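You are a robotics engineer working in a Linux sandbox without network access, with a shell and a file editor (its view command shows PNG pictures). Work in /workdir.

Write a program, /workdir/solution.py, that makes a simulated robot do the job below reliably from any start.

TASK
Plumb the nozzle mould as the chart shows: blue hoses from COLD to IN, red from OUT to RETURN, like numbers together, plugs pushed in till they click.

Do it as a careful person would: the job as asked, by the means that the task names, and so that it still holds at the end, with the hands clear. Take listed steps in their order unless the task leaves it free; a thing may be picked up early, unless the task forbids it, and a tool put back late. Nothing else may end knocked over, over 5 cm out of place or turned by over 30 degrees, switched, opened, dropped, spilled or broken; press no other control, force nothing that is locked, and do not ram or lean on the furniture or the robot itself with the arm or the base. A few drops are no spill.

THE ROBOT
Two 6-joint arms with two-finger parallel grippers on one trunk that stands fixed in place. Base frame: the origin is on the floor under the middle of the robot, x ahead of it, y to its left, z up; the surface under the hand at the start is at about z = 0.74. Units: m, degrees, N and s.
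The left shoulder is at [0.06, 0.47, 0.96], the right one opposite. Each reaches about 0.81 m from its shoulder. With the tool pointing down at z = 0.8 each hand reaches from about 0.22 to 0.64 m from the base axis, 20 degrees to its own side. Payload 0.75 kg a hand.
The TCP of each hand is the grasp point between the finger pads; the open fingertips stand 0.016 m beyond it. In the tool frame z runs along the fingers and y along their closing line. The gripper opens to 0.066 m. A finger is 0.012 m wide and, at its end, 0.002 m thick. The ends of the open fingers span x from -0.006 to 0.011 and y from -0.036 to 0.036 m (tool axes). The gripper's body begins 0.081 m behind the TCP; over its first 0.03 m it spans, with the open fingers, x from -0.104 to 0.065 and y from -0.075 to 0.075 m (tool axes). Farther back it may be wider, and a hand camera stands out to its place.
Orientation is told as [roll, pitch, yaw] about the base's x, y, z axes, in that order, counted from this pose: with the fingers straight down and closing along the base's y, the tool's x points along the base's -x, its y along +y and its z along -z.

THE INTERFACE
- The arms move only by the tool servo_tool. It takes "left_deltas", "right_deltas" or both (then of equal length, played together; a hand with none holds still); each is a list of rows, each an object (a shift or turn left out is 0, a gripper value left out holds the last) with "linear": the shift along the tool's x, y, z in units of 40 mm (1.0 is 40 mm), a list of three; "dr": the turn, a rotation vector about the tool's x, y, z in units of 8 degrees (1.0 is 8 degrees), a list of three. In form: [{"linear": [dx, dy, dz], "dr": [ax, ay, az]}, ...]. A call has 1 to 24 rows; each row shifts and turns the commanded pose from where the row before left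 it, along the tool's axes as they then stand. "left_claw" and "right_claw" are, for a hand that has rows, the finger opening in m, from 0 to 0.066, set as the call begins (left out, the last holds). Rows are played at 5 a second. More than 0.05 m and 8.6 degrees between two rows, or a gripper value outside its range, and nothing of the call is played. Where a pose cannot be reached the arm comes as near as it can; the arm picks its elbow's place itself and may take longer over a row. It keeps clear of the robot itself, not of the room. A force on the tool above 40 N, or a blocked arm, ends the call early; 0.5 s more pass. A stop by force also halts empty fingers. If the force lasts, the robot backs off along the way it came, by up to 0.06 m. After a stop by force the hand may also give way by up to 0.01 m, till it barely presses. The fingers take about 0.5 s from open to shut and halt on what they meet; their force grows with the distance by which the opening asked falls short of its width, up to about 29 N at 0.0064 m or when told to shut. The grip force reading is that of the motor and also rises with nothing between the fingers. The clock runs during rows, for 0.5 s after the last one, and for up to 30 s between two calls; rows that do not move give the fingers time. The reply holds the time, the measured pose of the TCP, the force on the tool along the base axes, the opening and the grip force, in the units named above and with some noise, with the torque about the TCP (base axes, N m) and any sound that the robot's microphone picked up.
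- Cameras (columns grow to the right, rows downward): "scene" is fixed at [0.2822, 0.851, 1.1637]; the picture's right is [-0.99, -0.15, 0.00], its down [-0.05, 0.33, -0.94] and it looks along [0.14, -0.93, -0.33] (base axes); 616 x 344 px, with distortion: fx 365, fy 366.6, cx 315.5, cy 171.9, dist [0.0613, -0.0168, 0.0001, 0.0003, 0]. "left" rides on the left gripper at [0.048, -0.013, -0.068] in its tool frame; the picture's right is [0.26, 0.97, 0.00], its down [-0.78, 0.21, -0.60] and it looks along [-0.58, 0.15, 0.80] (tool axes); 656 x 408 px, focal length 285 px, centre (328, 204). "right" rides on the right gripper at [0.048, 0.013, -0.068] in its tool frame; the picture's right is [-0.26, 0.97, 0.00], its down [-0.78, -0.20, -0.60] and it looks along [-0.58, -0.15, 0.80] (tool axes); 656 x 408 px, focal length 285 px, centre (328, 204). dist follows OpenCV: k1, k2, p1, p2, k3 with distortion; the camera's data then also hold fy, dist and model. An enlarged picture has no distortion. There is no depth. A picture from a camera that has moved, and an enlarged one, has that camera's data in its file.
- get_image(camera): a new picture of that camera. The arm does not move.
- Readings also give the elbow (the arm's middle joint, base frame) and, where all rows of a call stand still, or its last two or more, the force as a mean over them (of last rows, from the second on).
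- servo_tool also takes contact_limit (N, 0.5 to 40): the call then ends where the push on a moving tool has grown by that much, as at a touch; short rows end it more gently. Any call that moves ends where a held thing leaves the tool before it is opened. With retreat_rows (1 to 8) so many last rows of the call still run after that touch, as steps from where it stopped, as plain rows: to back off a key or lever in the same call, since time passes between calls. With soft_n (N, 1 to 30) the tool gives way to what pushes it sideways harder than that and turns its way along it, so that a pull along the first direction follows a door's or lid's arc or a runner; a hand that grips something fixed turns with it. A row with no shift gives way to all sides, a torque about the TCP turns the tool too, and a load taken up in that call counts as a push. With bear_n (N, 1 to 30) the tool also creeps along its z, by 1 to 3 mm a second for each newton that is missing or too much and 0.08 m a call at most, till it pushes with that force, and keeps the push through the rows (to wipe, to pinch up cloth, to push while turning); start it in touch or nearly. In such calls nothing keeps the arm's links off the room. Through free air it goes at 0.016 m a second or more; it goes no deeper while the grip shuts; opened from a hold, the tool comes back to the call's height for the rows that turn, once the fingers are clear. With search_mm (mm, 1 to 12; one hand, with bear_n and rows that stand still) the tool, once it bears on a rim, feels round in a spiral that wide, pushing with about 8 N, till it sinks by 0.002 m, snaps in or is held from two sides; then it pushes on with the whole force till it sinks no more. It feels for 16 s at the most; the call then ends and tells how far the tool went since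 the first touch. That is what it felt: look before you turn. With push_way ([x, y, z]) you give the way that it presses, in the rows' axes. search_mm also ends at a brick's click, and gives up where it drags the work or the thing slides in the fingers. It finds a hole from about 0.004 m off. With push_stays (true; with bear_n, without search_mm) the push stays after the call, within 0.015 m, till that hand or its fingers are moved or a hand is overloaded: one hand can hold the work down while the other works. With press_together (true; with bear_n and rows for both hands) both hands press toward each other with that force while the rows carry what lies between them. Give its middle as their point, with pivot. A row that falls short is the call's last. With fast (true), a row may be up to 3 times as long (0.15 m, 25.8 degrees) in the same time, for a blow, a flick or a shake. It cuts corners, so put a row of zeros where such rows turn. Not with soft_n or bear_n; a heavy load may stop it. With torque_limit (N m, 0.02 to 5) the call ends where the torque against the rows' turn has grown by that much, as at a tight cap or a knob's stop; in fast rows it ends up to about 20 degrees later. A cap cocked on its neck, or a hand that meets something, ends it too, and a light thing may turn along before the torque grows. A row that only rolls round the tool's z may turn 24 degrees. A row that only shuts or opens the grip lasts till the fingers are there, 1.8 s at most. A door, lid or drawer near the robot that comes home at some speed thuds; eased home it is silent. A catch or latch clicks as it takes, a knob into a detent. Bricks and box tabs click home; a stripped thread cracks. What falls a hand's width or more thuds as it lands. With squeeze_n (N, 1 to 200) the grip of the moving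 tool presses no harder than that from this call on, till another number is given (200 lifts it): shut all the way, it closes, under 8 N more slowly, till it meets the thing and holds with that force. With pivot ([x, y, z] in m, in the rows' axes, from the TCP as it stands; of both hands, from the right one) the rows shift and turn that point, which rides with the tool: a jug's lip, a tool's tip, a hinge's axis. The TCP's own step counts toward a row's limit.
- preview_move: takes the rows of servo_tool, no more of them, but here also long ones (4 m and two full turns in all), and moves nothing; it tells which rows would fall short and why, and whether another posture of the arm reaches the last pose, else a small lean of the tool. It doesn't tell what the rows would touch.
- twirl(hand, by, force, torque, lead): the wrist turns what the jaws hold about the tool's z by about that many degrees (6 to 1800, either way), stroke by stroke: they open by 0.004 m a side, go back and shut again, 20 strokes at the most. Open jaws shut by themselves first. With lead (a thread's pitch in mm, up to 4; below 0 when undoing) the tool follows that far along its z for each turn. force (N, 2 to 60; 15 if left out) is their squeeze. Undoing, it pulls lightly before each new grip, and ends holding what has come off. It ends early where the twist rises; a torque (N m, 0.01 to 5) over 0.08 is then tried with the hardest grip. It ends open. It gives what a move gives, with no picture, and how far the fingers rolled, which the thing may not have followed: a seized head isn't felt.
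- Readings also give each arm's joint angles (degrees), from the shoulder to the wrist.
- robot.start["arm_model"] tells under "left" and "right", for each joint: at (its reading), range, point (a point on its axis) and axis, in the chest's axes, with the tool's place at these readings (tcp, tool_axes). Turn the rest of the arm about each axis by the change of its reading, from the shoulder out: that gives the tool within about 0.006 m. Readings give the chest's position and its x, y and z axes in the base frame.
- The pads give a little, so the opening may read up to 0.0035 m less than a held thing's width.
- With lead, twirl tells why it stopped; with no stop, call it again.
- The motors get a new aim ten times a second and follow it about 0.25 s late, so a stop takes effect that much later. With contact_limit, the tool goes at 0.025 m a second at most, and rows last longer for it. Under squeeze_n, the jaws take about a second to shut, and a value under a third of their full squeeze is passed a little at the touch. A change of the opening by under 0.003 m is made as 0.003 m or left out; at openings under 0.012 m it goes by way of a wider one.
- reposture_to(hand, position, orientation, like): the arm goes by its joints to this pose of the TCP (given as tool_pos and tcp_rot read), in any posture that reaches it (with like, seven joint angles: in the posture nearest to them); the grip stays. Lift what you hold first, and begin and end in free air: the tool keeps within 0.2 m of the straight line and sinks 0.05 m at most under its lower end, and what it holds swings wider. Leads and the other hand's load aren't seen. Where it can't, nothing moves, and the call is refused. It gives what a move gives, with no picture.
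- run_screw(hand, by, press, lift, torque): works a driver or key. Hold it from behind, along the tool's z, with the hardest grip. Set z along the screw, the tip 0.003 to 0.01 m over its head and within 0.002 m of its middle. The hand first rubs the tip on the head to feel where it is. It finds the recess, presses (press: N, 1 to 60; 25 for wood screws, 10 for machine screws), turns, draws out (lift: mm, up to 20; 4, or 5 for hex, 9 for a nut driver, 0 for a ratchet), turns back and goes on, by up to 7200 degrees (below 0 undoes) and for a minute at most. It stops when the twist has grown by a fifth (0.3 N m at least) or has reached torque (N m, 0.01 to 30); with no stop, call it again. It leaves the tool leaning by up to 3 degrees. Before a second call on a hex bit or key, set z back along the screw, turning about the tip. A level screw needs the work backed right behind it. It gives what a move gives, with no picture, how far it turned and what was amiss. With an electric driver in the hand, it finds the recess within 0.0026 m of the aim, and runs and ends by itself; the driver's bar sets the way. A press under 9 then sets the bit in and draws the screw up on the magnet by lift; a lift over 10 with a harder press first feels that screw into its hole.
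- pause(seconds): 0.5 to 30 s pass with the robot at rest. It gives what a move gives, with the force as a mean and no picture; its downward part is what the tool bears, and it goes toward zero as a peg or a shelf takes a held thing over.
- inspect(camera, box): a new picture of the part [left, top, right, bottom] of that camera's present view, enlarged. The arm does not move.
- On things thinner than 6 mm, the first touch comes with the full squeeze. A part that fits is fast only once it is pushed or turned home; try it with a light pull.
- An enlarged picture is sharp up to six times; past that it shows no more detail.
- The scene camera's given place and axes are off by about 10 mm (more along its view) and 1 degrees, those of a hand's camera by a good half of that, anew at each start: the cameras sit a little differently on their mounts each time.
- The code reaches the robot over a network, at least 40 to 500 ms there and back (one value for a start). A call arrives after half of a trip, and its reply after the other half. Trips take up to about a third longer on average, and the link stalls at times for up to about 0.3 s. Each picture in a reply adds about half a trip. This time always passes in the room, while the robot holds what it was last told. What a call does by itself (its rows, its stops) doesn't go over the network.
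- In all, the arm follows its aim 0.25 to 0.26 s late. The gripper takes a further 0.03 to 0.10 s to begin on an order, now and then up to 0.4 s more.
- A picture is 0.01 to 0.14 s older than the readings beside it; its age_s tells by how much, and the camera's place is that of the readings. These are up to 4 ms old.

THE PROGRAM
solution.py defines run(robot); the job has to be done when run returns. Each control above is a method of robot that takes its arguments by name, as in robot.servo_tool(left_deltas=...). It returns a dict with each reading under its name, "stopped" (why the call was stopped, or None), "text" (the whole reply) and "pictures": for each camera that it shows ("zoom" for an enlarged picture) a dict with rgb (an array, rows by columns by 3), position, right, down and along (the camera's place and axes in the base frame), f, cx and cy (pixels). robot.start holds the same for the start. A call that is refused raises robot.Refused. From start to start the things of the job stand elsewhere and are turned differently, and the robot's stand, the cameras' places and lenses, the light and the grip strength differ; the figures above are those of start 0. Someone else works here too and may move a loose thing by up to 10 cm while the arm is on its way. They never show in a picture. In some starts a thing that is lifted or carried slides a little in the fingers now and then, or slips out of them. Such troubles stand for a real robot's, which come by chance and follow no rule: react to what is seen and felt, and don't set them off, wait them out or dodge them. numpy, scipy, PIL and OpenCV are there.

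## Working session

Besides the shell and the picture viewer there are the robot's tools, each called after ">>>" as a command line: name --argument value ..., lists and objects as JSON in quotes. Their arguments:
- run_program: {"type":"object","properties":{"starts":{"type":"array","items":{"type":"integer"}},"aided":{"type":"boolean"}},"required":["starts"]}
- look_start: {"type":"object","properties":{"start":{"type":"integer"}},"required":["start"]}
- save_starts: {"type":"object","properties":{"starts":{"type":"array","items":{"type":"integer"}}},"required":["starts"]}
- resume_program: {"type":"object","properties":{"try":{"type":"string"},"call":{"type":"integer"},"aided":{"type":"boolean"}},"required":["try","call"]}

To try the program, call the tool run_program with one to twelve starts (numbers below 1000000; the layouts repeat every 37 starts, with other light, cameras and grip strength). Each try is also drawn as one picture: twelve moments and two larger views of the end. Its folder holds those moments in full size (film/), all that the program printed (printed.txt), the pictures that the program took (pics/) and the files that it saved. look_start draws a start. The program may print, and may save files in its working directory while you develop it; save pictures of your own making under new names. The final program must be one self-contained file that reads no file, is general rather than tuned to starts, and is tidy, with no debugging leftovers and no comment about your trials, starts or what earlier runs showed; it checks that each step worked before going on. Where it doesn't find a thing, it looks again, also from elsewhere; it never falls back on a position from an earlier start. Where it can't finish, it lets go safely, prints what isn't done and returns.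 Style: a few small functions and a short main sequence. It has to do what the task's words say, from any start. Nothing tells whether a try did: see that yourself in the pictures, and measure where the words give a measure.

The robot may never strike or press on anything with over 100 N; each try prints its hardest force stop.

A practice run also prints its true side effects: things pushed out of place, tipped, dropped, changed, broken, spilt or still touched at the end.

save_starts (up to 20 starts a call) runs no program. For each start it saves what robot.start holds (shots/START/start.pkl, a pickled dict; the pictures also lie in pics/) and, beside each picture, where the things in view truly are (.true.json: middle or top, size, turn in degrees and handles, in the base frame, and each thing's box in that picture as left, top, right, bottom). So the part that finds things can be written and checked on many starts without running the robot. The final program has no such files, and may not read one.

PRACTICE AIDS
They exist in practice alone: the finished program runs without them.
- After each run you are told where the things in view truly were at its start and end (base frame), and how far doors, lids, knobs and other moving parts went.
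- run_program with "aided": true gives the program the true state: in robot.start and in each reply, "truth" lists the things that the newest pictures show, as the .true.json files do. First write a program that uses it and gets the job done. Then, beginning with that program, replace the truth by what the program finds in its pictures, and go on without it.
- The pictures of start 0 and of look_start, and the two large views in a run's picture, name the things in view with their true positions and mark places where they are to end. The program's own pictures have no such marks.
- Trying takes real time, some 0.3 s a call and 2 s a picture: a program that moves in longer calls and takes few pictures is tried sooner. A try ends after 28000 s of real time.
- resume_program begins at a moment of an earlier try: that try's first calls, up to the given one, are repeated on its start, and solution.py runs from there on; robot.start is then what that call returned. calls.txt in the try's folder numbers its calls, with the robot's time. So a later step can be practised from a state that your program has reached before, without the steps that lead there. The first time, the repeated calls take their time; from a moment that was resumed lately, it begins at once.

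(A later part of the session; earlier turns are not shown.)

```bash
cd /workdir; sed -n 430,860p solution.py
```

```text
# Views of a row: distance, yaw, pitch and roll.
TOUR = [(0.3, 0, 0, 0), (0.26, 35, 10, 25), (0.25, 0, 25, 0), (0.26, -35, 10, -25), (0.3, 0, 30, 30), (0.3, 0, 30, -30)]


def partner(socket):
    """The socket that the chart joins to this one; a socket is a row and a place in it."""
    return [IN, COLD, RETURN, OUT][socket[0]], socket[1]


class Station:
    """The rows of sockets, each with a middle and a heading, fitted together with the arms' errors."""

    def __init__(self, arms):
        self.arms, self.sightings, self.rows = arms, [], None
        self.filled = {}            # for each socket with a plug in it, whether that has clicked

    def middle(self):
        return self.rows[[IN, OUT], :3].mean(0)

    def frame(self, row):
        """The ways inwards, to the left and upwards."""
        yaw = self.rows[row, 3]
        return np.array([heading(yaw), heading(yaw + np.pi / 2), UP])

    def sockets(self, row):
        return self.rows[row, :3] + np.outer([1, 0, -1], SPACING * self.frame(row)[1])

    def place(self, socket):
        return self.sockets(socket[0])[socket[1]]

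    def arc(self, socket):
        """Points on the near half of a hose that hangs from this socket towards its partner."""
        t = np.linspace(0, 0.5, 50)[:, None]
        mouth, out = self.place(socket), -self.frame(socket[0])[0]
        span = self.place(partner(socket)) - mouth
        bow = 0.032 * out + t * (1 - t) * (0.45 * out - 0.12 * UP) + t * t * (3 - 2 * t) * span
        return mouth + np.vstack([np.arange(0, 0.032, 0.004)[:, None] * out, bow])

    def faces(self):
        """The corners of the coloured parts: the two blocks and the mould's labels."""
        for row, box in enumerate([BLOCK, LABELS, LABELS, BLOCK]):
            yield self.rows[row, :3] + np.array(list(itertools.product(*box))) @ self.frame(row)

    def clearance(self, points):
        """How far the nearest of some points is from the blocks and the mould."""
        gaps = []
        for row, boxes in enumerate([[BLOCK, FLANGE], [MOULD], [MOULD], [BLOCK, FLANGE]]):
            local = (points - self.rows[row, :3]) @ self.frame(row).T
            gaps += [np.maximum(box[:, 0] - local, local - box[:, 1]).max(1).min() for box in np.array(boxes)]
        return min(gaps)

    def refine(self, view, socket):
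        """Where a close view puts a socket, and the share of its hexagon's edge that was found."""
        angles = np.radians(np.arange(7) * 60)
        corners = HEXAGON * np.column_stack([0 * angles, np.sin(angles), np.cos(angles)]) @ self.frame(socket[0])
        sides = [("brass", a + share * (b - a), a + b, b - a)
                 for a, b in zip(corners, corners[1:]) for share in (0.25, 0.5, 0.75)]
        names, points, outward, tangents = map(np.array, zip(*sides))
        return fit_outline([view], lambda x, view: (names, x + points, unit(outward), unit(tangents)),
                           self.place(socket), np.array([0.0007, 0.002, 0.002]), (0.003, 0.001))

    def sight(self, view):
        """Keeps each row that the view shows whole; the colour under a socket or of its label tells the row."""
        patch = np.array([[0, y, z] for y in np.linspace(-0.012, 0.012, 9) for z in (-0.003, 0, 0.003)])
        found = [[] for _ in ROWS]
        for pixel in view.rings():
            p = view.point(pixel, SOCKET_Z)
            for row, height in (COLD, -0.02), (RETURN, -0.02), (IN, 0.023), (OUT, 0.023):
                if np.mean(view.sample(COLOURS[row], view.pixel(p + patch + height * UP)) > 0.25) > 0.3:
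                    found[row].append((p, pixel))
                    break
        for row, rings in enumerate(found):
            if len(rings) == 3:
                points, pixels = map(np.array, zip(*sorted(rings, key=lambda ring: -ring[0][1])))
                if np.allclose(np.linalg.norm(np.diff(points, axis=0), axis=1), SPACING, rtol=0.25):
                    self.sightings.append((view, row, pixels))
        view.maps.clear()

    def calibrate(self):
        """Fits rows, joint offsets and camera mounts to all sightings; gives the usual miss in radians."""
        def misses(x):
            errors, middle, yaw, shifts = x[:24].reshape(2, 12), x[24:27], x[27], x[28:].reshape(3, 4)
            self.rows = np.column_stack([middle + np.outer(ROW_PLACES, heading(yaw + np.pi / 2)), np.full(4, yaw)])
            self.rows += shifts[[0, 1, 1, 2]]
            for arm, own in zip(self.arms, errors):
                arm.errors = own.copy()
            for view in {view for view, _, _ in self.sightings}:
                view.place(view.arm.errors)
            return np.ravel([(view.pixel(self.sockets(row)) - seen) / view.f for view, row, seen in self.sightings])

        middles = [view.point(seen[1], SOCKET_Z) - [0, ROW_PLACES[row], 0] for view, row, seen in self.sightings]
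        guess = np.r_[np.zeros(24), np.median(middles, axis=0), np.zeros(13)]
        spread = np.r_[([0.015, 0.008, 0.008, 0.05, 0.03, 0.04] + [0.006] * 3 + [0.008] * 3) * 2,
                       0.1, 0.1, 0.001, 0.1, [0.001, 0.001, 0.0002, 0.004] * 3]
        x = fit(lambda x: misses(x) / 0.002, guess, spread)
        return np.median(np.abs(misses(x)))

    def survey(self, height):
        """Finds the rows from a height, then has each arm view its own two from several sides; False if in doubt."""
        self.sightings.clear()
        for y, arm in itertools.product((0.2, 0.32, 0.08, 0.44), self.arms):
            if not self.sightings:
                arm.go((np.array([0.28, y * arm.side, height]), attitude(heading(0), 10)))
                self.sight(View(arm, [128, 80, 528, 330]))
                arm.park()
        if not self.sightings:
            return False
        for arm, rows in zip(self.arms, [(COLD, IN), (RETURN, OUT)]):
            for row in rows:
                self.calibrate()
                for distance, yaw, pitch, roll in TOUR:
                    if look_at(arm, self.rows[row, :3], distance, self.rows[row, 3] + np.radians(yaw), pitch, roll):
                        self.sight(View(arm, [168, 104, 488, 303]))
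            arm.park()
        return self.calibrate() < 0.002


# ---------------------------------------------------------------- Plugs and hoses

# A plug along its axis, from its middle: brass nose, coloured body, steel ferrule, then the hose.
TIP, FRONT, REAR, NECK = 0.019, 0.005, -0.019, -0.027
NOSE_R, BODY_R, FERRULE_R, HOSE_R = 0.0039, 0.0079, 0.0056, 0.0045
HOSE_LENGTH, LINKS, STITCH = 0.356, 28, 0.004       # a hose is traced in links and kept as points a stitch apart
SLANTS = [(0.0, 0, -10), (0.04, 25, 5), (-0.08, -25, -20)]      # for views of the table: shift, yaw and pitch


def plug_outline(middle, axis, colour, view):
    """The edges of a plug as the view sees them."""
    eye = view.origin - middle
    near = unit(eye - (eye @ axis) * axis)
    side, parts = np.cross(axis, near), []
    flanks = [("brass", NOSE_R, (0.013, TIP - 0.0015)), (colour, BODY_R, (REAR + 0.002, FRONT - 0.001))]
    for (name, radius, ends), sign in itertools.product(flanks, (1, -1)):
        out = unit(sign * side + near * radius / (eye @ near))
        parts += [(name, middle + s * axis + radius * out, out, axis) for s in np.linspace(*ends, 7)]
    rims = [("brass", NOSE_R, TIP - 0.001, 1), (colour, BODY_R, FRONT - 0.0003, 1),
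            (colour, FERRULE_R, REAR, -1), ("any", FERRULE_R, NECK, 1)]
    if view.f / np.linalg.norm(eye) > 3000:
        rims += [("any", BODY_R, REAR + 0.0012, -1), ("any", BODY_R - 0.0009, REAR, -1)]
    for (name, radius, s, way), angle in itertools.product(rims, np.linspace(-1.2, 1.2, 11)):
        half = -1 if s > 0 and eye @ axis > s else 1
        out = half * np.cos(angle) * near + np.sin(angle) * side
        parts.append((name, middle + s * axis + radius * out, way * axis, np.cross(axis, out)))
    return [np.array(column) for column in zip(*parts)]


class Plug:
    """A hose's end: where its middle is, where its nose points, and the socket that it is in."""

    def __init__(self, colour, middle, axis, socket=None, hidden=False):
        self.colour, self.middle, self.axis, self.socket, self.hidden = colour, middle, axis, socket, hidden

    def explains(self, view, spot):
        """Whether a spot in a view is this plug's nose."""
        nose = self.middle + 0.012 * self.axis
        return np.linalg.norm(view.point(spot, nose[2]) - nose) < 0.008

    def refine(self, views):
        """Fits the plug to its edges in views from afar; gives the share of them that were found."""
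        guess = np.r_[self.middle, np.arctan2(self.axis[1], self.axis[0]), np.arcsin(self.axis[2])]
        x, share = fit_outline(views, lambda x, view: plug_outline(x[:3], heading(*x[3:]), self.colour, view),
                               guess, np.array([0.003, 0.003, 0.0004, 0.1, 0.04]), (0.003, 0.002, 0.001))
        self.middle, self.axis = x[:3], heading(*x[3:])
        return share

    def locate(self, view, spread, held=False):
        """Finds the plug in a close view; gives the share of its edges that were found.

        spread tells how far it may be off: along, across and up, in yaw and in pitch."""
        middle, axis, spread = self.middle, self.axis, np.array(spread)
        tool = view.arm.chain(view.q + view.arm.errors[:6])[1]
        side = unit(tool[:, 1] - (tool[:, 1] @ axis) * axis)
        frame = np.array([axis, side, np.cross(axis, side)])
        outline = plug_outline(middle, axis, self.colour, view)
        shown = (outline[1] - middle) @ side * np.sign(view.mount[0][1]) < (0.006 if held else np.inf)
        names, points = outline[0][shown], outline[1][shown] - middle
        ways = view.across(outline)[1][shown] * view.f / np.linalg.norm(view.origin - middle)

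        def moved(x):
            return middle + x[..., :3] @ frame, Rotation.from_rotvec(x[..., 3:] @ [frame[2], -side]).as_matrix()

        def shape(x, view):
            at, turned = moved(x)
            return [column[shown] for column in plug_outline(at, turned @ axis, self.colour, view)]

        best, stride = np.zeros((1, 5)), spread
        for blur in 0.0014, 0.0008, 0.0005, 0.0003:
            x = best[RANDOM.integers(len(best), size=5000)] + RANDOM.normal(size=(5000, 5)) * stride
            middles, turns = moved(x)
            pixels = view.pixel(middles[:, None] + points @ turns.transpose(0, 2, 1))
            best = x[np.argsort(((x / spread) ** 2).sum(1) / 2 - view.contrast(names, pixels, blur * ways).sum(1))[:60]]
            stride = np.minimum(spread / 2, blur * np.array([1, 0.5, 0.7, 25, 35]))
        x, share = fit_outline([view], shape, np.zeros(5), spread, (0.0004, 0.0003), best[0])
        self.middle, self.axis = moved(x)[0], moved(x)[1] @ axis
        return share


class Hose:
    """An unfinished hose: the plug that goes in next, the other one, and the course from tip to tip.

    doubt is a cost for how unsure it is that the two belong together."""

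    def __init__(self, plug, far, course, doubt, under):
        self.plug, self.far, self.doubt, self.under = plug, far, doubt, under
        course = np.vstack([plug.middle + TIP * plug.axis, course, far.middle + TIP * far.axis])
        run = np.r_[0, np.cumsum(np.linalg.norm(np.diff(course, axis=0), axis=1))]
        self.course = np.column_stack([np.interp(np.arange(0, run[-1], STITCH), run, column) for column in course.T])


def pairings(ends, costs):
    """All ways to pair ends up, with their costs; an end that stays single is paired with itself."""
    if not ends:
        yield 0.0, []
    for other in ends:
        for cost, pairs in pairings([end for end in ends[1:] if end != other], costs):
            yield cost + costs[ends[0], other], [(ends[0], other), *pairs]


class Scan:
    """Views of the table from above, and what they show of one colour's hoses."""

    def __init__(self, views, colour, station):
        self.views, self.colour, self.other = views, colour, "red" if colour == "blue" else "blue"
        for view in views:
            coloured = view.maps[colour] > 0.25
            dark = view.maps["light"] < 0.42 * np.percentile(view.maps["light"], 85)
            hidden = np.uint8(dark & ~coloured & (view.maps["brass"] < 0.2))
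            hidden = cv2.morphologyEx(hidden, cv2.MORPH_OPEN, np.ones((11, 11)))
            hidden = cv2.dilate(hidden | (view.maps[self.other] > 0.3), np.ones((5, 5)))
            for corners in station.faces():
                cv2.fillConvexPoly(hidden, cv2.convexHull(np.int32(view.pixel(corners).clip(-2000, 2000))), 1)
            inside, outside = (cv2.distanceTransform(np.uint8(m), cv2.DIST_L2, 5) for m in (coloured, ~coloured))
            view.maps["depth"] = np.where(hidden, np.nan, cv2.GaussianBlur(inside - outside, (0, 0), 0.7))
            view.maps["seen"] = np.where(hidden, np.nan, 1.0)

    def likeness(self, middles, axes):
        """How well the views agree with a plug at each of these poses, up to 1 for one that lies flat."""
        marks = [("brass", 1, 3, [(s, 0, NOSE_R / 2) for s in (0.011, 0.014, 0.017)]),
                 (self.colour, 1, 3, [(s, t, 0.004) for s in (-0.015, -0.007, 0.002) for t in (-0.005, 0, 0.005)]),
                 (self.colour, 0, 1, [(-0.0225, 0, FERRULE_R)]),
                 (self.colour, 1, 1, [(s, 0, 0.002) for s in (-0.031, -0.037)]),
                 (self.colour, 0, 1, [(s, t, 0) for s in (-0.007, 0.014) for t in (-0.011, 0.011)])]
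        frames = np.stack([axes, unit(np.cross(UP, axes)), np.broadcast_to(UP, axes.shape)], axis=1)
        score = 0
        for name, wanted, weight, points in marks:
            pixels = [(view, view.pixel(middles[:, None] + np.array(points) @ frames)) for view in self.views]
            values = np.array([view.sample(name, at) * view.sample("seen", at) for view, at in pixels])
            agree = 1 - np.abs(np.clip((values - 0.1) / 0.2, 0, 1) - wanted)
            score += weight * ((np.nansum(agree, 0) + 0.02) / (np.isfinite(agree).sum(0) + 0.1)).mean(1)
        lift = np.abs(middles[:, 2] - TABLE - BODY_R)
        return score / 9 - 0.05 * np.tanh(lift / 0.004) - lift - 0.1 * np.abs(axes[:, 2])

    def noses(self):
        """The brassy spots that lie next to the hoses' colour, each with its view."""
        for view in self.views:
            near = cv2.dilate(np.uint8(view.maps[self.colour] > 0.25), np.ones((21, 21)))
            brassy = np.uint8(view.maps["brass"] * view.maps["seen"] > 0.2)
            _, _, stats, spots = cv2.connectedComponentsWithStats(brassy)
            for spot in spots[1:][stats[1:, cv2.CC_STAT_AREA] >= 8]:
                if near[int(spot[1]), int(spot[0])]:
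                    yield view, spot

    def guesses(self):
        """Poses that a plug may have whose nose is one of the brassy spots, the likeliest first."""
        poses = [(yaw, rise, height, back) for yaw in np.radians(np.arange(0, 360, 8)) for back in (0.011, 0.014)
                 for height in (0.008, 0.012, 0.017, 0.023, 0.03, 0.038, 0.046) for rise in (-0.25, 0, 0.25, 0.5)
                 if height > 0.007 + 0.028 * rise]
        yaws, rises, heights, backs = np.array(poses).T
        axes, found = heading(yaws, rises).T, []
        for view, spot in self.noses():
            middles = view.point(spot, TABLE + heights[:, None]) - backs[:, None] * axes
            scores = self.likeness(middles, axes)
            found += [(scores[k], middles[k], axes[k], view, spot) for k in np.argsort(-scores)[:20]]
        return [guess for score, *guess in sorted(found, key=lambda guess: -guess[0]) if score > 0.65]

    def plugs(self):
        """The loose plugs, the surest first."""
        tried, fitted, plugs = [], [], []
        for middle, axis, view, spot in self.guesses():
            if all(np.linalg.norm(np.r_[middle, axis / 60] - other) > 0.008 for other in tried):
                tried.append(np.r_[middle, axis / 60])
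                plug = Plug(self.colour, middle, axis)
                share = plug.refine(self.views)
                fitted.append((share + self.likeness(plug.middle[None], plug.axis[None])[0], plug, view, spot))
        for score, plug, view, spot in sorted(fitted, key=lambda entry: -entry[0]):
            known = any(other.explains(view, spot) or np.linalg.norm(plug.middle - other.middle) < 0.013
                        for other in plugs)
            if score > 1.4 and not known:
                plugs.append(plug)
        return plugs

    def is_crossed(self, course):
        """Whether most views show a hose of the other colour on top of some point of a course."""
        values = np.array([view.sample(self.other, view.pixel(course)) for view in self.views])
        return np.any((values > 0.25).sum(0) > 0.6 * (np.isfinite(values).sum(0) + 0.1))

    def absence(self, points):
        """How far the views put each point off a hose's middle line: 0 on it, 1 at its edge."""
        off = np.array([1 - view.sample("depth", view.pixel(points)) / view.f / HOSE_R
                        * ((points - view.origin) @ view.axes[:, 2]) for view in self.views])
        off = np.clip(off, 0, 2) ** 2
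        return (np.nansum(off, 0) + 0.02) / (np.isfinite(off).sum(0) + 0.1)

    def follow(self, plug, steps):
        """The likeliest courses of a hose from a plug on: their costs, points and last directions."""
        bends, climbs = (np.radians(a.ravel()) for a in np.meshgrid(np.arange(-24, 25, 3), [-10, -4, 0, 4, 10]))
        paths = (plug.middle + NECK * plug.axis)[None, None]
        yaw, rise = np.array([np.arctan2(-plug.axis[1], -plug.axis[0])]), np.array([np.arcsin(-plug.axis[2])])
        cost, curve = np.zeros(1), np.zeros(1)
        for _ in range(steps):
            parent = np.repeat(np.arange(len(cost)), len(bends))
            bend, climb = np.tile(bends, len(cost)), np.tile(climbs, len(cost))
            yaw, rise, curve = yaw[parent] + bend, rise[parent] + climb, curve[parent]
            points = paths[parent, -1] + HOSE_LENGTH / LINKS * heading(yaw, rise).T
            lift = points[:, 2] - TABLE - HOSE_R
            cost = cost[parent] + ((bend - curve) / 0.08) ** 2 + (climb / 0.15) ** 2 + 12 * self.absence(points)
            cost += ((lift - lift.clip(0, 0.06)) / 0.003) ** 2 + 20 * lift
            cells = np.round(np.column_stack([points / [0.002, 0.002, 0.004], yaw / 0.08])) @ [1, 1e3, 1e6, 1e9]
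            order = np.argsort(cost)[:6000]
            keep = order[np.sort(np.unique(cells[order], return_index=True)[1])[:400]]
            paths = np.concatenate([paths[parent[keep]], points[keep, None]], axis=1)
            cost, yaw, rise, curve = cost[keep], yaw[keep], rise[keep], (0.7 * curve + 0.3 * bend)[keep]
        return cost, paths, heading(yaw, rise).T

    def links(self, plugs):
        """For each two plugs, the cost and the course of the likeliest hose between them."""
        halves, costs, courses = [self.follow(plug, LINKS // 2) for plug in plugs], {}, {}
        for i, j in itertools.combinations(range(len(plugs)), 2):
            (cost_i, paths_i, ways_i), (cost_j, paths_j, ways_j) = halves[i], halves[j]
            cost = (cost_i[:, None] + cost_j + cdist(paths_i[:, -1], paths_j[:, -1], "sqeuclidean") / 0.003 ** 2
                    + cdist(ways_i, -ways_j, "sqeuclidean") / 0.15 ** 2)
            a, b = np.unravel_index(cost.argmin(), cost.shape)
            costs[i, j] = np.inf if plugs[i].socket and plugs[j].socket else cost[a, b]
            courses[i, j] = np.vstack([paths_i[a], paths_j[b, -2::-1]])
        return costs, courses

    def hoses(self, plugs, count, outward):
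        """Joins plugs up to hoses, of which there are count. Of a loose hose, the end that lies outward comes last."""
        costs, courses = self.links(plugs)
        costs.update({(i, i): 45 if len(plugs) < 2 * count else 150 for i in range(len(plugs))})
        ranked = sorted(pairings(list(range(len(plugs))), costs), key=lambda way: way[0])
        for i, j in ranked[0][1]:
            a, b, course = plugs[i], plugs[j], courses.get((i, j))
            if i == j:
                cost, course, way = (part[0] for part in self.follow(a, LINKS))
                b = Plug(self.colour, course[-1] - NECK * way, way, hidden=True)
                if cost > 200 and not a.socket:
                    continue
            if a.socket or (not b.socket and (a.middle - b.middle) @ outward > 0):
                a, b, course = b, a, course[::-1]
            margin = min([cost for cost, pairs in ranked if (i, j) not in pairs], default=np.inf) - ranked[0][0]
            yield Hose(a, b, course, 8 * max(0, 20 - margin) if b.socket else 0, self.is_crossed(course))


def find_hoses(station, row):
    """Traces the unfinished hoses of a row's colour; looks from other sides as well while a plug is missing."""
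    colour = COLOURS[row]
    (arm, other), inner, outer = (station.arms, IN, COLD) if colour == "blue" else (station.arms[::-1], OUT, RETURN)
    ahead, outward = station.frame(inner)[0], station.frame(inner)[1] * arm.side
    count = sum(not {(inner, number), (outer, number)} <= set(station.filled) for number in range(3))
    seated = [Plug(colour, station.place(socket) - FRONT * ahead, ahead, socket) for socket in station.filled
              if socket[0] in (inner, outer) and partner(socket) not in station.filled]
    other.park()
    arm.grip(OPEN)
    views = []
    for shift, yaw, pitch in SLANTS:
        for aside in -0.02, 0.1, 0.22, 0.34, 0.46:
            target = station.middle() - 0.13 * ahead - 0.045 * UP + (aside + shift) * outward
            if look_at(arm, target, 0.42, station.rows[inner, 3] + np.radians(yaw), pitch):
                views.append(zoom(arm, target - 0.03 * ahead, 410))
        scan = Scan(views, colour, station)
        hoses = list(scan.hoses((seated + scan.plugs())[:8], count, outward))
        if sum(not (hose.plug.hidden or hose.far.hidden) for hose in hoses) >= count:
            break
    return hoses


# ---------------------------------------------------------------- Taking hold

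# Points on the hand with its fingers ajar, in the tool's axes; the first four are the fingertips.
HAND = np.array([(x, sign * y, z) for x, y, z in [
    (0, 13, 16), (10, 13, 16), (-7, 21, 0), (14, 21, 0), (-16, 30, -20), (-16, 13, -20), (20, 30, -20),
    (-28, 37, -48), (-28, 15, -48), (32, 37, -45), (-22, 76, -74), (-22, 50, -74), (-22, 20, -74), (22, 76, -74),
    (0, 76, -74), (-33, 76, -100), (-33, 30, -100), (-100, 31, -95), (-113, 31, -120), (-62, 31, -112), (60, 22, -70)]
    for sign in (1, -1)]) / 1000
GRIP_POINT, GRIP_AT = np.array([0, 0, 0.0105]), -0.009      # this point of the tool goes to this place on a plug
HOVER, LOW, CARRY_Z = 0.05, 0.022, TABLE + 0.095            # two heights over a grasp, and one for carrying


def holding(middle, axis, pitch, roll):
    """The tool's pose for holding a plug, with the fingertips at most just touching the table."""
    R = attitude(axis, pitch, roll)
    p = middle + GRIP_AT * axis - R @ GRIP_POINT
    return p + R[:, 2] / R[2, 2] * max(0, TABLE - 0.0015 - (p + HAND[:4] @ R.T)[:, 2].min()), R


def strain(arm, station, p, R):
    """Zero for an easy pose with room to spare, 100 or more for one that will not do."""
    ease, room = arm.ease(p, R), station.clearance(p + HAND @ R.T)
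    return max(0, 20 - ease) + 3 * max(0, 10 - ease) + 3000 * max(0, 0.008 - room) + 100 * (ease < 3 or room < 0.002)


def intrusion(p, R, points):
    """How deep the fingers, taken as one wedge, cut into any of these points as they come down to a pose."""
    x, y, z = np.moveaxis((points[:, None] - p - np.arange(0, 0.06, 0.005)[:, None] * UP) @ R, -1, 0)
    back = 0.016 - z
    depths = [back, 0.013 + 0.4 * back - np.abs(y), 0.008 + 0.35 * back - np.abs(x - 0.003)]
    return np.min(depths, axis=0).max(initial=-1)


def effort(arm, station, p, R, others):
    """Like strain, for reaching down to a pose between the points of other hoses."""
    back, tilted = arm.run_up(p + HOVER * UP, R, -UP)
    poses = (p, R), (p + HOVER * UP, R), (back - (HOVER - LOW) * UP, tilted)
    return max(strain(arm, station, *pose) for pose in poses) + 9000 * max(0, intrusion(p, R, others) + 0.006)


def holds(station, plug, socket, others):
    """The arm, pitch and two rolls that could take a plug from where it lies to a socket, each with its cost."""
    axis = station.frame(socket[0])[0]
    seat = station.place(socket) - FRONT * axis
    for arm, pitch in itertools.product(station.arms, (15, 20, 25, 30, 35)):
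        askew = np.degrees(np.arccos(unit((seat - arm.points[0]) * [1, 1, 0]) @ axis))
        put, put_roll = min((strain(arm, station, *holding(seat, axis, pitch, roll)) + abs(roll) / 2, roll)
                            for roll in (0, -12, 12, -24, 24))
        for roll in range(-21, 22, 7) if put < 100 else ():
            take = effort(arm, station, *holding(plug.middle, plug.axis, pitch, roll), others)
            if take < 100:
                leaning = roll ** 2 / 7 + abs(pitch - 24) / 3 + max(0, askew - 35)
                yield take + put + leaning, (arm, pitch, roll, put_roll)
```

```bash
cd /workdir; sed -n 860,1275p solution.py
```

```text
def within_reach(arm, p, R):
    """Whether the arm can come down to a pose, with some room to its own body."""
    return arm.can_go((p + 0.1 * UP, R), (p - 0.012 * UP, R), (p - [0.012, 0, 0.012], R))


def has_plug(arm):
    return abs(arm.width() - 0.015) < 0.0025


def hover(arm, p, R):
    """Brings the fingers, ajar, over a pose; gives the arm's lag there, or None."""
    if not arm.go((p + 0.1 * UP - 0.02 * unit(R[:, 2] * [1, 1, 0]), R), claw=AJAR):
        return None
    lag = arm.glide(p + HOVER * UP, R, -UP)
    return None if arm.reply["stopped"] else lag


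def descend(arm, p, R, lag):
    """Goes on down to a pose, and stops pressing if it meets the table; False if something is in the way."""
    for _ in range(3):
        lag = arm.glide(p + LOW * UP, R, -UP, lag)
        miss = arm.pose()[0] - p - LOW * UP
        if miss[2] > 0.007:
            return False
        if np.linalg.norm(miss) < 0.0015:
            break
    arm.slide(p, R, lag)
    short = arm.pose()[0][2] - p[2]
    if short > 0.001:
        arm.slide(p + short * UP, R, lag)
    return short < 0.009


def pick(arm, plug, pitch, roll):
    """Looks at a loose plug from close by and, if it still lies there, grasps it.

    Gives its middle and axis in the tool's axes, or None."""
    lag, before = hover(arm, *holding(plug.middle, plug.axis, pitch, roll)), plug.middle
    if lag is None:
        return None
    share = plug.locate(zoom(arm, plug.middle, 270), (0.004, 0.004, 0.002, 0.12, 0.04))
    there = share > 0.45 and np.linalg.norm(plug.middle - before) < 0.012
    if not (there and descend(arm, *holding(plug.middle, plug.axis, pitch, roll), lag)):
        return None
    arm.grip(SHUT)
    p, R = arm.pose()
    return (R.T @ (plug.middle - p) * [1, 0, 1], unit(R.T @ plug.axis * [1, 0, 1])) if has_plug(arm) else None


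def tug(arm, hose, start, goal):
    """Takes a hose at one pose, lifts it a little and lays it down at another."""
    lag = hover(arm, *start)
    if lag is None or not descend(arm, *start, lag):
        return
    arm.grip(SHUT)
    if 0.004 < arm.width() < 0.012:
        p, R = goal[0] + 0.005 * UP, goal[1]
        arm.go((start[0] + 0.018 * UP, start[1]), (goal[0] + 0.018 * UP, R), (p, R), step=0.008)
        if hose.far.socket:
            # A bent hose would lean on the outer finger, ride up with it and whip away; so that finger gives way.
            out = R[:, 1] * np.sign(R[:, 1] @ (start[0] - (hose.plug.middle + hose.far.middle) / 2))
            arm.go((p + 0.016 * out, R), (p + 0.03 * out + 0.005 * UP, R), (p + 0.045 * out + 0.04 * UP, R),
                   step=0.005, claw=OPEN)


def let_go(arm):
    """Opens the fingers and draws them back, or straight up if there is no room for that."""
    arm.grip(CLEAR)
    p, R = arm.pose()
    if not arm.go((p - 0.04 * R[:, 2], R), (p - 0.08 * R[:, 2] + 0.04 * UP, R), step=0.015):
        arm.go((arm.pose()[0] + 0.1 * UP, R), step=0.015)
    arm.sync()


# ---------------------------------------------------------------- Plugging in

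DIP = 0.1           # a level push makes the arm rise, so it is aimed down by this slope
SINK = 0.0005       # the tip sinks by this much as it slides in
LEAD = 0.072        # a command much farther from the hand than this counts as a blocked arm
# Force (N) and slope of each push: straight and ever harder, then rocking up and down.
PUSHES = [(12, 0), (14, 0), (16, 0), (18, 0), (20, 0), (21, 0), (22, 0), (23, 0), (24, 0),
          (24, -0.2), (24, 0.2), (26, -0.3), (26, 0.3), (26, 0), (28, -0.2), (28, 0.2), (29, 0)]


class Delivery:
    """A held plug on its way into a socket."""

    def __init__(self, arm, station, plug, held, socket, roll):
        self.arm, self.station, self.plug, self.held, self.socket, self.roll = arm, station, plug, held, socket, roll
        self.axis, self.place = station.frame(socket[0])[0], station.place(socket)
        self.source, self.lag = arm.pose(), SAG

    def presenting(self, depth, offset=0.0):
        """The tool's pose that puts the plug along the socket, with its tip this deep."""
        middle, own = self.held
        R = attitude(self.axis, 0, self.roll) @ attitude(FINGERS_DOWN @ own, 0).T @ FINGERS_DOWN
        return self.place + depth * self.axis + offset - R @ (middle + TIP * own), R

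    def tip(self):
        """Where the tip is from the socket's mouth: how deep, to the left and up."""
        p, R = self.arm.pose()
        return self.station.frame(self.socket[0]) @ (p + R @ (self.held[0] + TIP * self.held[1]) - self.place)

    def over(self, p, R):
        """A pose at carrying height over p, drawn back from the sockets."""
        return np.r_[(p - max(0, (p - self.place) @ self.axis + 0.07) * self.axis)[:2], CARRY_Z], R

    def carry(self):
        """Lifts the plug over the other hoses and brings it in front of the socket; False if it did not get there."""
        p, R = self.source
        return self.arm.go((p + 0.025 * UP, R), self.over(p, R), self.over(*self.presenting(-0.045)), step=0.02)

    def put_back(self):
        p, R = self.source
        self.arm.go(self.over(*self.arm.pose()), self.over(p, R), (p + 0.03 * UP, R), (p + 0.01 * UP, R), step=0.015)

    def look(self):
        """Sees how the plug sits in the fingers now; gives the view, or None if the plug is not found there."""
        p, R = self.arm.pose()
        plug, view = self.plug, zoom(self.arm, p + R @ (self.held[0] + 0.013 * self.held[1]), 280)
        for scale in 1, 2.5:
            plug.middle, plug.axis = p + R @ self.held[0], R @ self.held[1]
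            share = plug.locate(view, (0.003 * scale, 0.0007, 0.0025 * scale, 0.015, 0.12 * scale), held=True)
            if share > 0.5:
                self.held = R.T @ (plug.middle - p), R.T @ plug.axis
                return view
        return None

    def line_up(self):
        """Looks at the plug and the socket together; False if the plug is not held so that it can go in."""
        arm = self.arm
        p, R = self.presenting(-0.024, (0.004 - 0.03 * self.held[1][2]) * UP)     # low enough to bare the socket
        self.lag = arm.glide(p - 0.007 * arm.side * R[:, 1], R, self.axis)
        view = has_plug(arm) and self.look()
        if not view:
            return False
        seen, share = self.station.refine(view, self.socket)
        if share > 0.3:
            self.place = seen + SINK * UP
        return strain(arm, self.station, *self.presenting(TIP - FRONT)) < 100

    def press(self, force, rows, learn=0.0, slope=0.0):
        """Bends the soft joints so that the tip pushes in with this force, and steers the plug level and straight."""
        arm, q, (depth, aside, _) = self.arm, self.arm.joints(), self.tip()
        left = np.cross(UP, self.axis)
        astray = arm.aim(*self.presenting(depth, aside * left)) - q
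        self.lag = self.lag + learn * astray
        J, lever = arm.jacobian(q), self.place + (depth - 0.004) * self.axis - arm.pose()[0]
        along, across = (J.T @ np.r_[way, np.cross(lever, way)] / STIFFNESS
                         for way in (self.axis + (slope - DIP) * UP, left))
        most = LEAD / np.linalg.norm(J[:3, 0])
        side = (np.clip(force * along[0], -most, most) - force * along[0]) / across[0]
        arm.play(list(np.linspace(arm.command, q + astray + self.lag + force * along + side * across, rows + 1)[1:]))

    def enter(self):
        """Brings the tip before the hole until it arrives true, then slides it in; False on a miss."""
        for _ in range(8):
            self.lag = self.arm.glide(*self.presenting(-0.002), self.axis, self.lag)
            if np.linalg.norm(self.tip()[1:]) < 0.0007:
                break
        self.arm.slide(*self.presenting(0.002), self.lag, step=0.0015)
        for force in 5, 9:
            self.press(force, 3)
        return self.tip()[0] > 0.0016

    def click(self):
        """Pushes till the plug is heard to snap in, then eases off; False if it was not heard."""
        lag, self.place = self.lag, self.place + self.tip()[2] * UP
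        for force, slope in PUSHES:
            self.press(force, 2, 0.5, slope)
            depth, aside, up = self.tip()
            on_rim, slipping = force >= 20 and depth < 0.005, np.hypot(aside, up) > 0.005 or depth > 0.02
            if "snap" in self.arm.heard or on_rim or slipping:
                break
        self.arm.play([self.arm.joints()] * 2)
        self.lag = lag
        return "snap" in self.arm.heard

    def seat(self):
        """Pushes the entered plug home, with a new grip if need be. Gives "home", "loose" or, if it is out, None."""
        for _ in range(3):
            if self.click():
                return "home"
            seen, (depth, aside, up) = self.look(), self.tip()
            if not seen or depth < 0.004 or np.hypot(aside, up) > 0.003:
                return None
            self.arm.grip(AJAR)
            self.arm.grip(SHUT)
            self.look()
        return "loose"

    def finish(self):
        """Gives "home" or "loose" for a plug left in the socket, None for one that was lost or put back."""
        for _ in range(4 if self.carry() else 0):
            if not self.line_up():
                break
            state = self.enter() and self.seat()
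            if state:
                return state
            self.arm.slide(*self.presenting(-0.015), self.lag - 1.2 * self.arm.drag)
        if self.arm.width() > 0.004:
            self.put_back()
        return None


# ---------------------------------------------------------------- Choosing the next move

def foresight(station, options):
    """For each hose and socket, the least that loose plugs come to lie under hanging hoses if that one is next."""
    @functools.lru_cache(None)
    def cover(hose, socket):
        depth = intrusion(*holding(hose.plug.middle, hose.plug.axis, 24, 0), station.arc(socket))
        return 4000 * np.clip(depth + 0.02, 0, 0.04)

    @functools.lru_cache(None)
    def total(hose, socket, options):
        rest = frozenset(option for option in options if option[0] is not hose and option[1] != socket)
        passed = {s for _, s in rest if s[0] == socket[0] and (s[1] - socket[1]) * (partner(s)[0] - s[0]) > 0}
        return (5 * len(passed) + sum(cover(other, socket) for other in {other for other, _ in rest})
                + min((total(*option, rest) for option in rest), default=0))

    return [total(*option, frozenset(options)) for option in options]


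def obstacles(station, hoses, own):
    """Points on all hoses but one."""
    traced = [hose.far.socket for hose in hoses]
    return np.vstack([np.zeros((0, 3))] + [hose.course for hose in hoses if hose is not own]
                     + [station.arc(socket) for socket in station.filled if socket not in traced])


def burden(hose, others):
    """A cost for other hoses that lie or hang across the stretch that is lifted with the plug."""
    near = hose.course[:38]
    i, j = np.nonzero(cdist(near[:, :2], others[:, :2]) < HOSE_R)
    on_table = (i < 16) & (near[i, 2] < TABLE + BODY_R + 0.001)
    under = on_table | (others[j, 2] > near[i, 2] + 0.002)
    return max(80 * hose.under, (100 - 2 * i[under]).max(initial=0))


def would_wind(station, hose, middle):
    """Whether a hose, with its plug at middle, goes under a finished one that it would be carried back over."""
    course = np.vstack([middle, hose.course[cdist([middle], hose.course).argmin():-12]])
    for socket in station.filled:
        if hose.far.socket and socket[0] == partner(hose.far.socket)[0]:
            loop = np.float32(np.vstack([station.arc(socket), station.arc(partner(socket))[::-1]])[:, :2])
            inside = [cv2.pointPolygonTest(loop, (x, y), False) > 0 for x, y, _ in course]
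            beyond = [z for side, (_, _, z) in zip(inside, course) if side != inside[0]]
            if inside[0] == inside[-1] and beyond and beyond[0] < TABLE + 0.013:
                return True
    return False


def random_tug(hose):
    """A place on a hose, a shift and a turn for it, and the plug's middle and axis after that.

    Near the fingers a hose moves with them; farther off it only follows a pull along itself."""
    course, i = hose.course, int(15 + 65 * RANDOM.random() ** 2)
    if i * STITCH < 0.1:
        shift = RANDOM.uniform(0.03, 0.1) * heading(RANDOM.uniform(-np.pi, np.pi))
        twist = turn(RANDOM.normal(0, 0.5) * UP)
        return i, shift, twist, course[i] + shift + twist @ (hose.plug.middle - course[i]), twist @ hose.plug.axis
    n = RANDOM.integers(8, 31 if hose.far.socket else 38)
    shift = n * STITCH * turn(RANDOM.normal(0, 0.4) * UP) @ unit((course[i + 2] - course[i - 2]) * [1, 1, 0])
    return i, shift, np.eye(3), course[n + 5], course[n + 3] - course[n + 7]


def random_swing(hose):
    """Like random_tug, for a hose that points from its socket over the table's edge: bends it into an even arc."""
    course, i, bend = hose.course, RANDOM.integers(30, 40), RANDOM.choice([1, -1]) * RANDOM.uniform(6.5, 8)
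    ways = np.array([turn(bend * STITCH * k * UP) @ -hose.far.axis for k in range(len(course) - 11)])
    arc = (hose.far.middle + NECK * hose.far.axis + 0.97 * STITCH * ways.cumsum(0))[::-1]
    twist = turn(angle_about(UP, course[i - 2] - course[i + 2], ways[-i]) * UP)
    return i, (arc[i] - course[i]) * [1, 1, 0], twist, arc[5] - 0.07 * hose.far.axis, ways[-25]     # it springs back


def tugs(station, hose, others):
    """Ways to draw a plug into the open by its hose: cost, arm, and the poses to take it at and to leave it at."""
    course, hanging = hose.course, others[others[:, 2] > TABLE + 0.02]
    frame, mould = station.frame(IN) * [[1], [1 if hose.plug.colour == "blue" else -1], [1]], station.middle()
    edge = min(-0.25, ((course - mould) @ frame[0]).min())
    draw = random_swing if hose.far.socket and (hose.plug.middle - mould) @ frame[0] < -0.27 else random_tug
    for _ in range(1500):
        i, shift, twist, middle, axis = draw(hose)
        spot, (ahead, aside, _) = course[i], frame @ (middle - mould)
        if hose.far.socket:
            slack = max(np.linalg.norm(spot - hose.far.middle), 0.8 * (0.4 - i * STITCH))
            safe = np.linalg.norm(spot + shift - hose.far.middle) < slack
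        else:
            safe = ((spot + shift + (course - spot) @ twist.T - mould) @ frame[0]).min() > edge
        if not (safe and -0.22 < ahead < -0.045 and abs(aside) < 0.5):
            continue
        along = unit(course[i + 2] - course[i - 2]) * RANDOM.choice([1, -1])
        pitch, roll = RANDOM.choice([15, 15, 0, -10]), RANDOM.choice([0, 0, -14, 14])
        p, R = holding(spot - GRIP_AT * along - 0.004 * UP, along, pitch, roll)
        pose = holding(np.r_[middle[:2], TABLE + BODY_R], unit(axis * [1, 1, 0]), 24, 0)
        path = max(intrusion(p + share * shift + 0.015 * UP, R, hanging) for share in (0.25, 0.5, 0.75, 1))
        after = min(effort(arm, station, *pose, others) for arm in station.arms) + 9000 * max(0, path + 0.006)
        after += 1000 * max(0, -aside) + 150 * (i * STITCH + np.linalg.norm(shift))
        after += abs(roll) + 80 * would_wind(station, hose, middle)
        for arm in station.arms:
            goal = p + shift, twist @ R
            cost = max(effort(arm, station, p, R, others), strain(arm, station, *goal))
            if cost < 100 and np.abs(arm.aim(*goal) - arm.aim(p, R)).max() < np.pi:     # not the long way round
                yield cost + after, arm, (p, R), goal


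def setback(tried, point):
    """A cost for going again where a grasp has already been tried."""
    return 50 * sum(np.linalg.norm(point - at) < 0.012 for at in tried)


def connections(station, hoses, options, tried):
    """The ways to take one of the options' plugs to its socket, the cheapest first: cost, hose, socket and hold."""
    moves = []
    for (hose, socket), burial in zip(options, foresight(station, options)):
        trouble, others = hose.doubt + setback(tried, hose.plug.middle), obstacles(station, hoses, hose)
        if trouble < 100 and not hose.plug.hidden:
            trouble += burial + burden(hose, others) + 200 * would_wind(station, hose, hose.plug.middle)
            moves += [(trouble + cost / 2, hose, socket, hold)
                      for cost, hold in holds(station, hose.plug, socket, others)]
    return sorted(moves, key=lambda move: move[0])


# ---------------------------------------------------------------- The job

@contextlib.contextmanager
def working(station, arm, hose):
    """Gives an arm the table to itself and has it let go in the end; listens for the hose's far plug coming out."""
    for other in station.arms:
        if other is not arm:
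            other.park()
    arm.heard = ""
    with contextlib.suppress(OutOfReach, arm.robot.Refused):
        yield
    let_go(arm)
    if "pop" in arm.heard:
        station.filled.pop(hose.far.socket, None)


def connect_one(station, moves, tried):
    """Makes the first of these connections that an arm can reach; False if there is none."""
    for _, hose, socket, (arm, pitch, take_roll, put_roll) in moves:
        plug = hose.plug
        if within_reach(arm, *holding(plug.middle, plug.axis, pitch, take_roll)):
            tried.append(plug.middle)
            with working(station, arm, hose):
                held = pick(arm, plug, pitch, take_roll)
                state = held and Delivery(arm, station, plug, held, socket, put_roll).finish()
                if state:
                    station.filled[socket] = state == "home"
            return True
    return False


def free_one(station, hoses, stuck, tried):
    """Draws the plug of one of the stuck hoses to where it can be seen and taken; False if there is no way to."""
    moves = [(cost + setback(tried, start[0]), hose, arm, start, goal)
             for hose in stuck for cost, arm, start, goal in tugs(station, hose, obstacles(station, hoses, hose))]
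    for _, hose, arm, start, goal in sorted(moves, key=lambda move: move[0])[:80]:
        if within_reach(arm, *start) and within_reach(arm, *goal):
            tried.append(start[0])
            with working(station, arm, hose):
                tug(arm, hose, start, goal)
            return True
    return False


def advance(station, hoses, options, tried, patient):
    """Makes one connection or frees one plug. While patient, it frees a plug rather than bury it or wind its hose."""
    moves, due = connections(station, hoses, options, tried), list(dict(options))
    stuck = [hose for hose in due
             if all(move[1] is not hose for move in moves) or would_wind(station, hose, hose.plug.middle)]
    if patient and moves and moves[0][0] > 130 and free_one(station, hoses, stuck, tried):
        return
    if not connect_one(station, moves, tried):
        free_one(station, hoses, due, tried)


def fill(station, rows):
    """Plugs hoses into these rows: the one that hangs from the partner socket or, at the mould, any loose one."""
    tried = []
    for tries in range(6 + 9 * len(rows), 0, -1):
        far_ends = {socket: partner(socket) if partner(socket) in station.filled else None
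                    for socket in itertools.product(rows, range(3)) if socket not in station.filled}
        sockets = [socket for socket, far in far_ends.items() if far or socket[0] in (IN, OUT)]
        if not sockets:
            return
        hoses = [hose for row in sorted({row for row, _ in sockets}) for hose in find_hoses(station, row)]
        options = [(hose, socket) for hose in hoses for socket in sockets
                   if hose.plug.colour == COLOURS[socket[0]] and hose.far.socket == far_ends[socket]]
        advance(station, hoses, options, tried, patient=tries > 6 + 2 * len(sockets))


def report(station):
    for row, number in itertools.product(range(len(ROWS)), range(3)):
        if not station.filled.get((row, number)):
            print(f"Not done: no plug has clicked into {ROWS[row]} {number + 1}.")


def run(robot):
    arms = [Arm(robot, hand) for hand in ("left", "right")]
    station = Station(arms)
    with contextlib.suppress(robot.Refused):
        for arm in arms:
            arm.sync()
        for arm in arms:
            arm.park()
        if any(station.survey(height) for height in (1.0, 1.06)):
            for rows in [(IN, OUT), (COLD,), (RETURN,)] * 2:        # the second round is for what is left over
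                fill(station, rows)
    for arm in arms:
        arm.park()
    report(station)
```

```bash
cd /workdir; python3 - <<'E'
import ast,re,collections
src=open('solution.py').read()
t=ast.parse(src)
loads=collections.Counter()
for n in ast.walk(t):
    if isinstance(n,ast.Name) and isinstance(n.ctx,ast.Load): loads[n.id]+=1
    if isinstance(n,ast.Attribute) and isinstance(n.ctx,ast.Load): loads[n.attr]+=1
for n in ast.walk(t):
    if isinstance(n,(ast.FunctionDef,ast.ClassDef)) and not loads[n.name] and not n.name.startswith('__'): print('unused def',n.name)
    if isinstance(n,ast.Attribute) and isinstance(n.ctx,ast.Store) and not loads[n.attr]: print('unused attr',n.attr)
for n in t.body:
    if isinstance(n,ast.Assign):
        for m in ast.walk(n):
            if isinstance(m,ast.Name) and isinstance(m.ctx,ast.Store) and not loads[m.id]: print('unused const',m.id)
    if isinstance(n,(ast.Import,ast.ImportFrom)):
        for a in n.names:
            if not loads[a.asname or a.name]: print('unused import',a.name)
for f in ast.walk(t):
    if isinstance(f,ast.FunctionDef):
        st={m.id for m in ast.walk(f) if isinstance(m,ast.Name) and isinstance(m.ctx,ast.Store)}|{a.arg for a in f.args.args}
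        ld={m.id for m in ast.walk(f) if isinstance(m,ast.Name) and isinstance(m.ctx,ast.Load)}
        u=st-ld-{'_','self'}
        if u: print(f.name,'unused local',u)
print(re.findall(r'open\(|truth|pickle|\.save|imwrite',src))
E
cp solution.py dev/solution_final_a.py; md5sum solution.py
```

```text
[]
494842c2568bb1373b42e8fcf72280ea  solution.py
```

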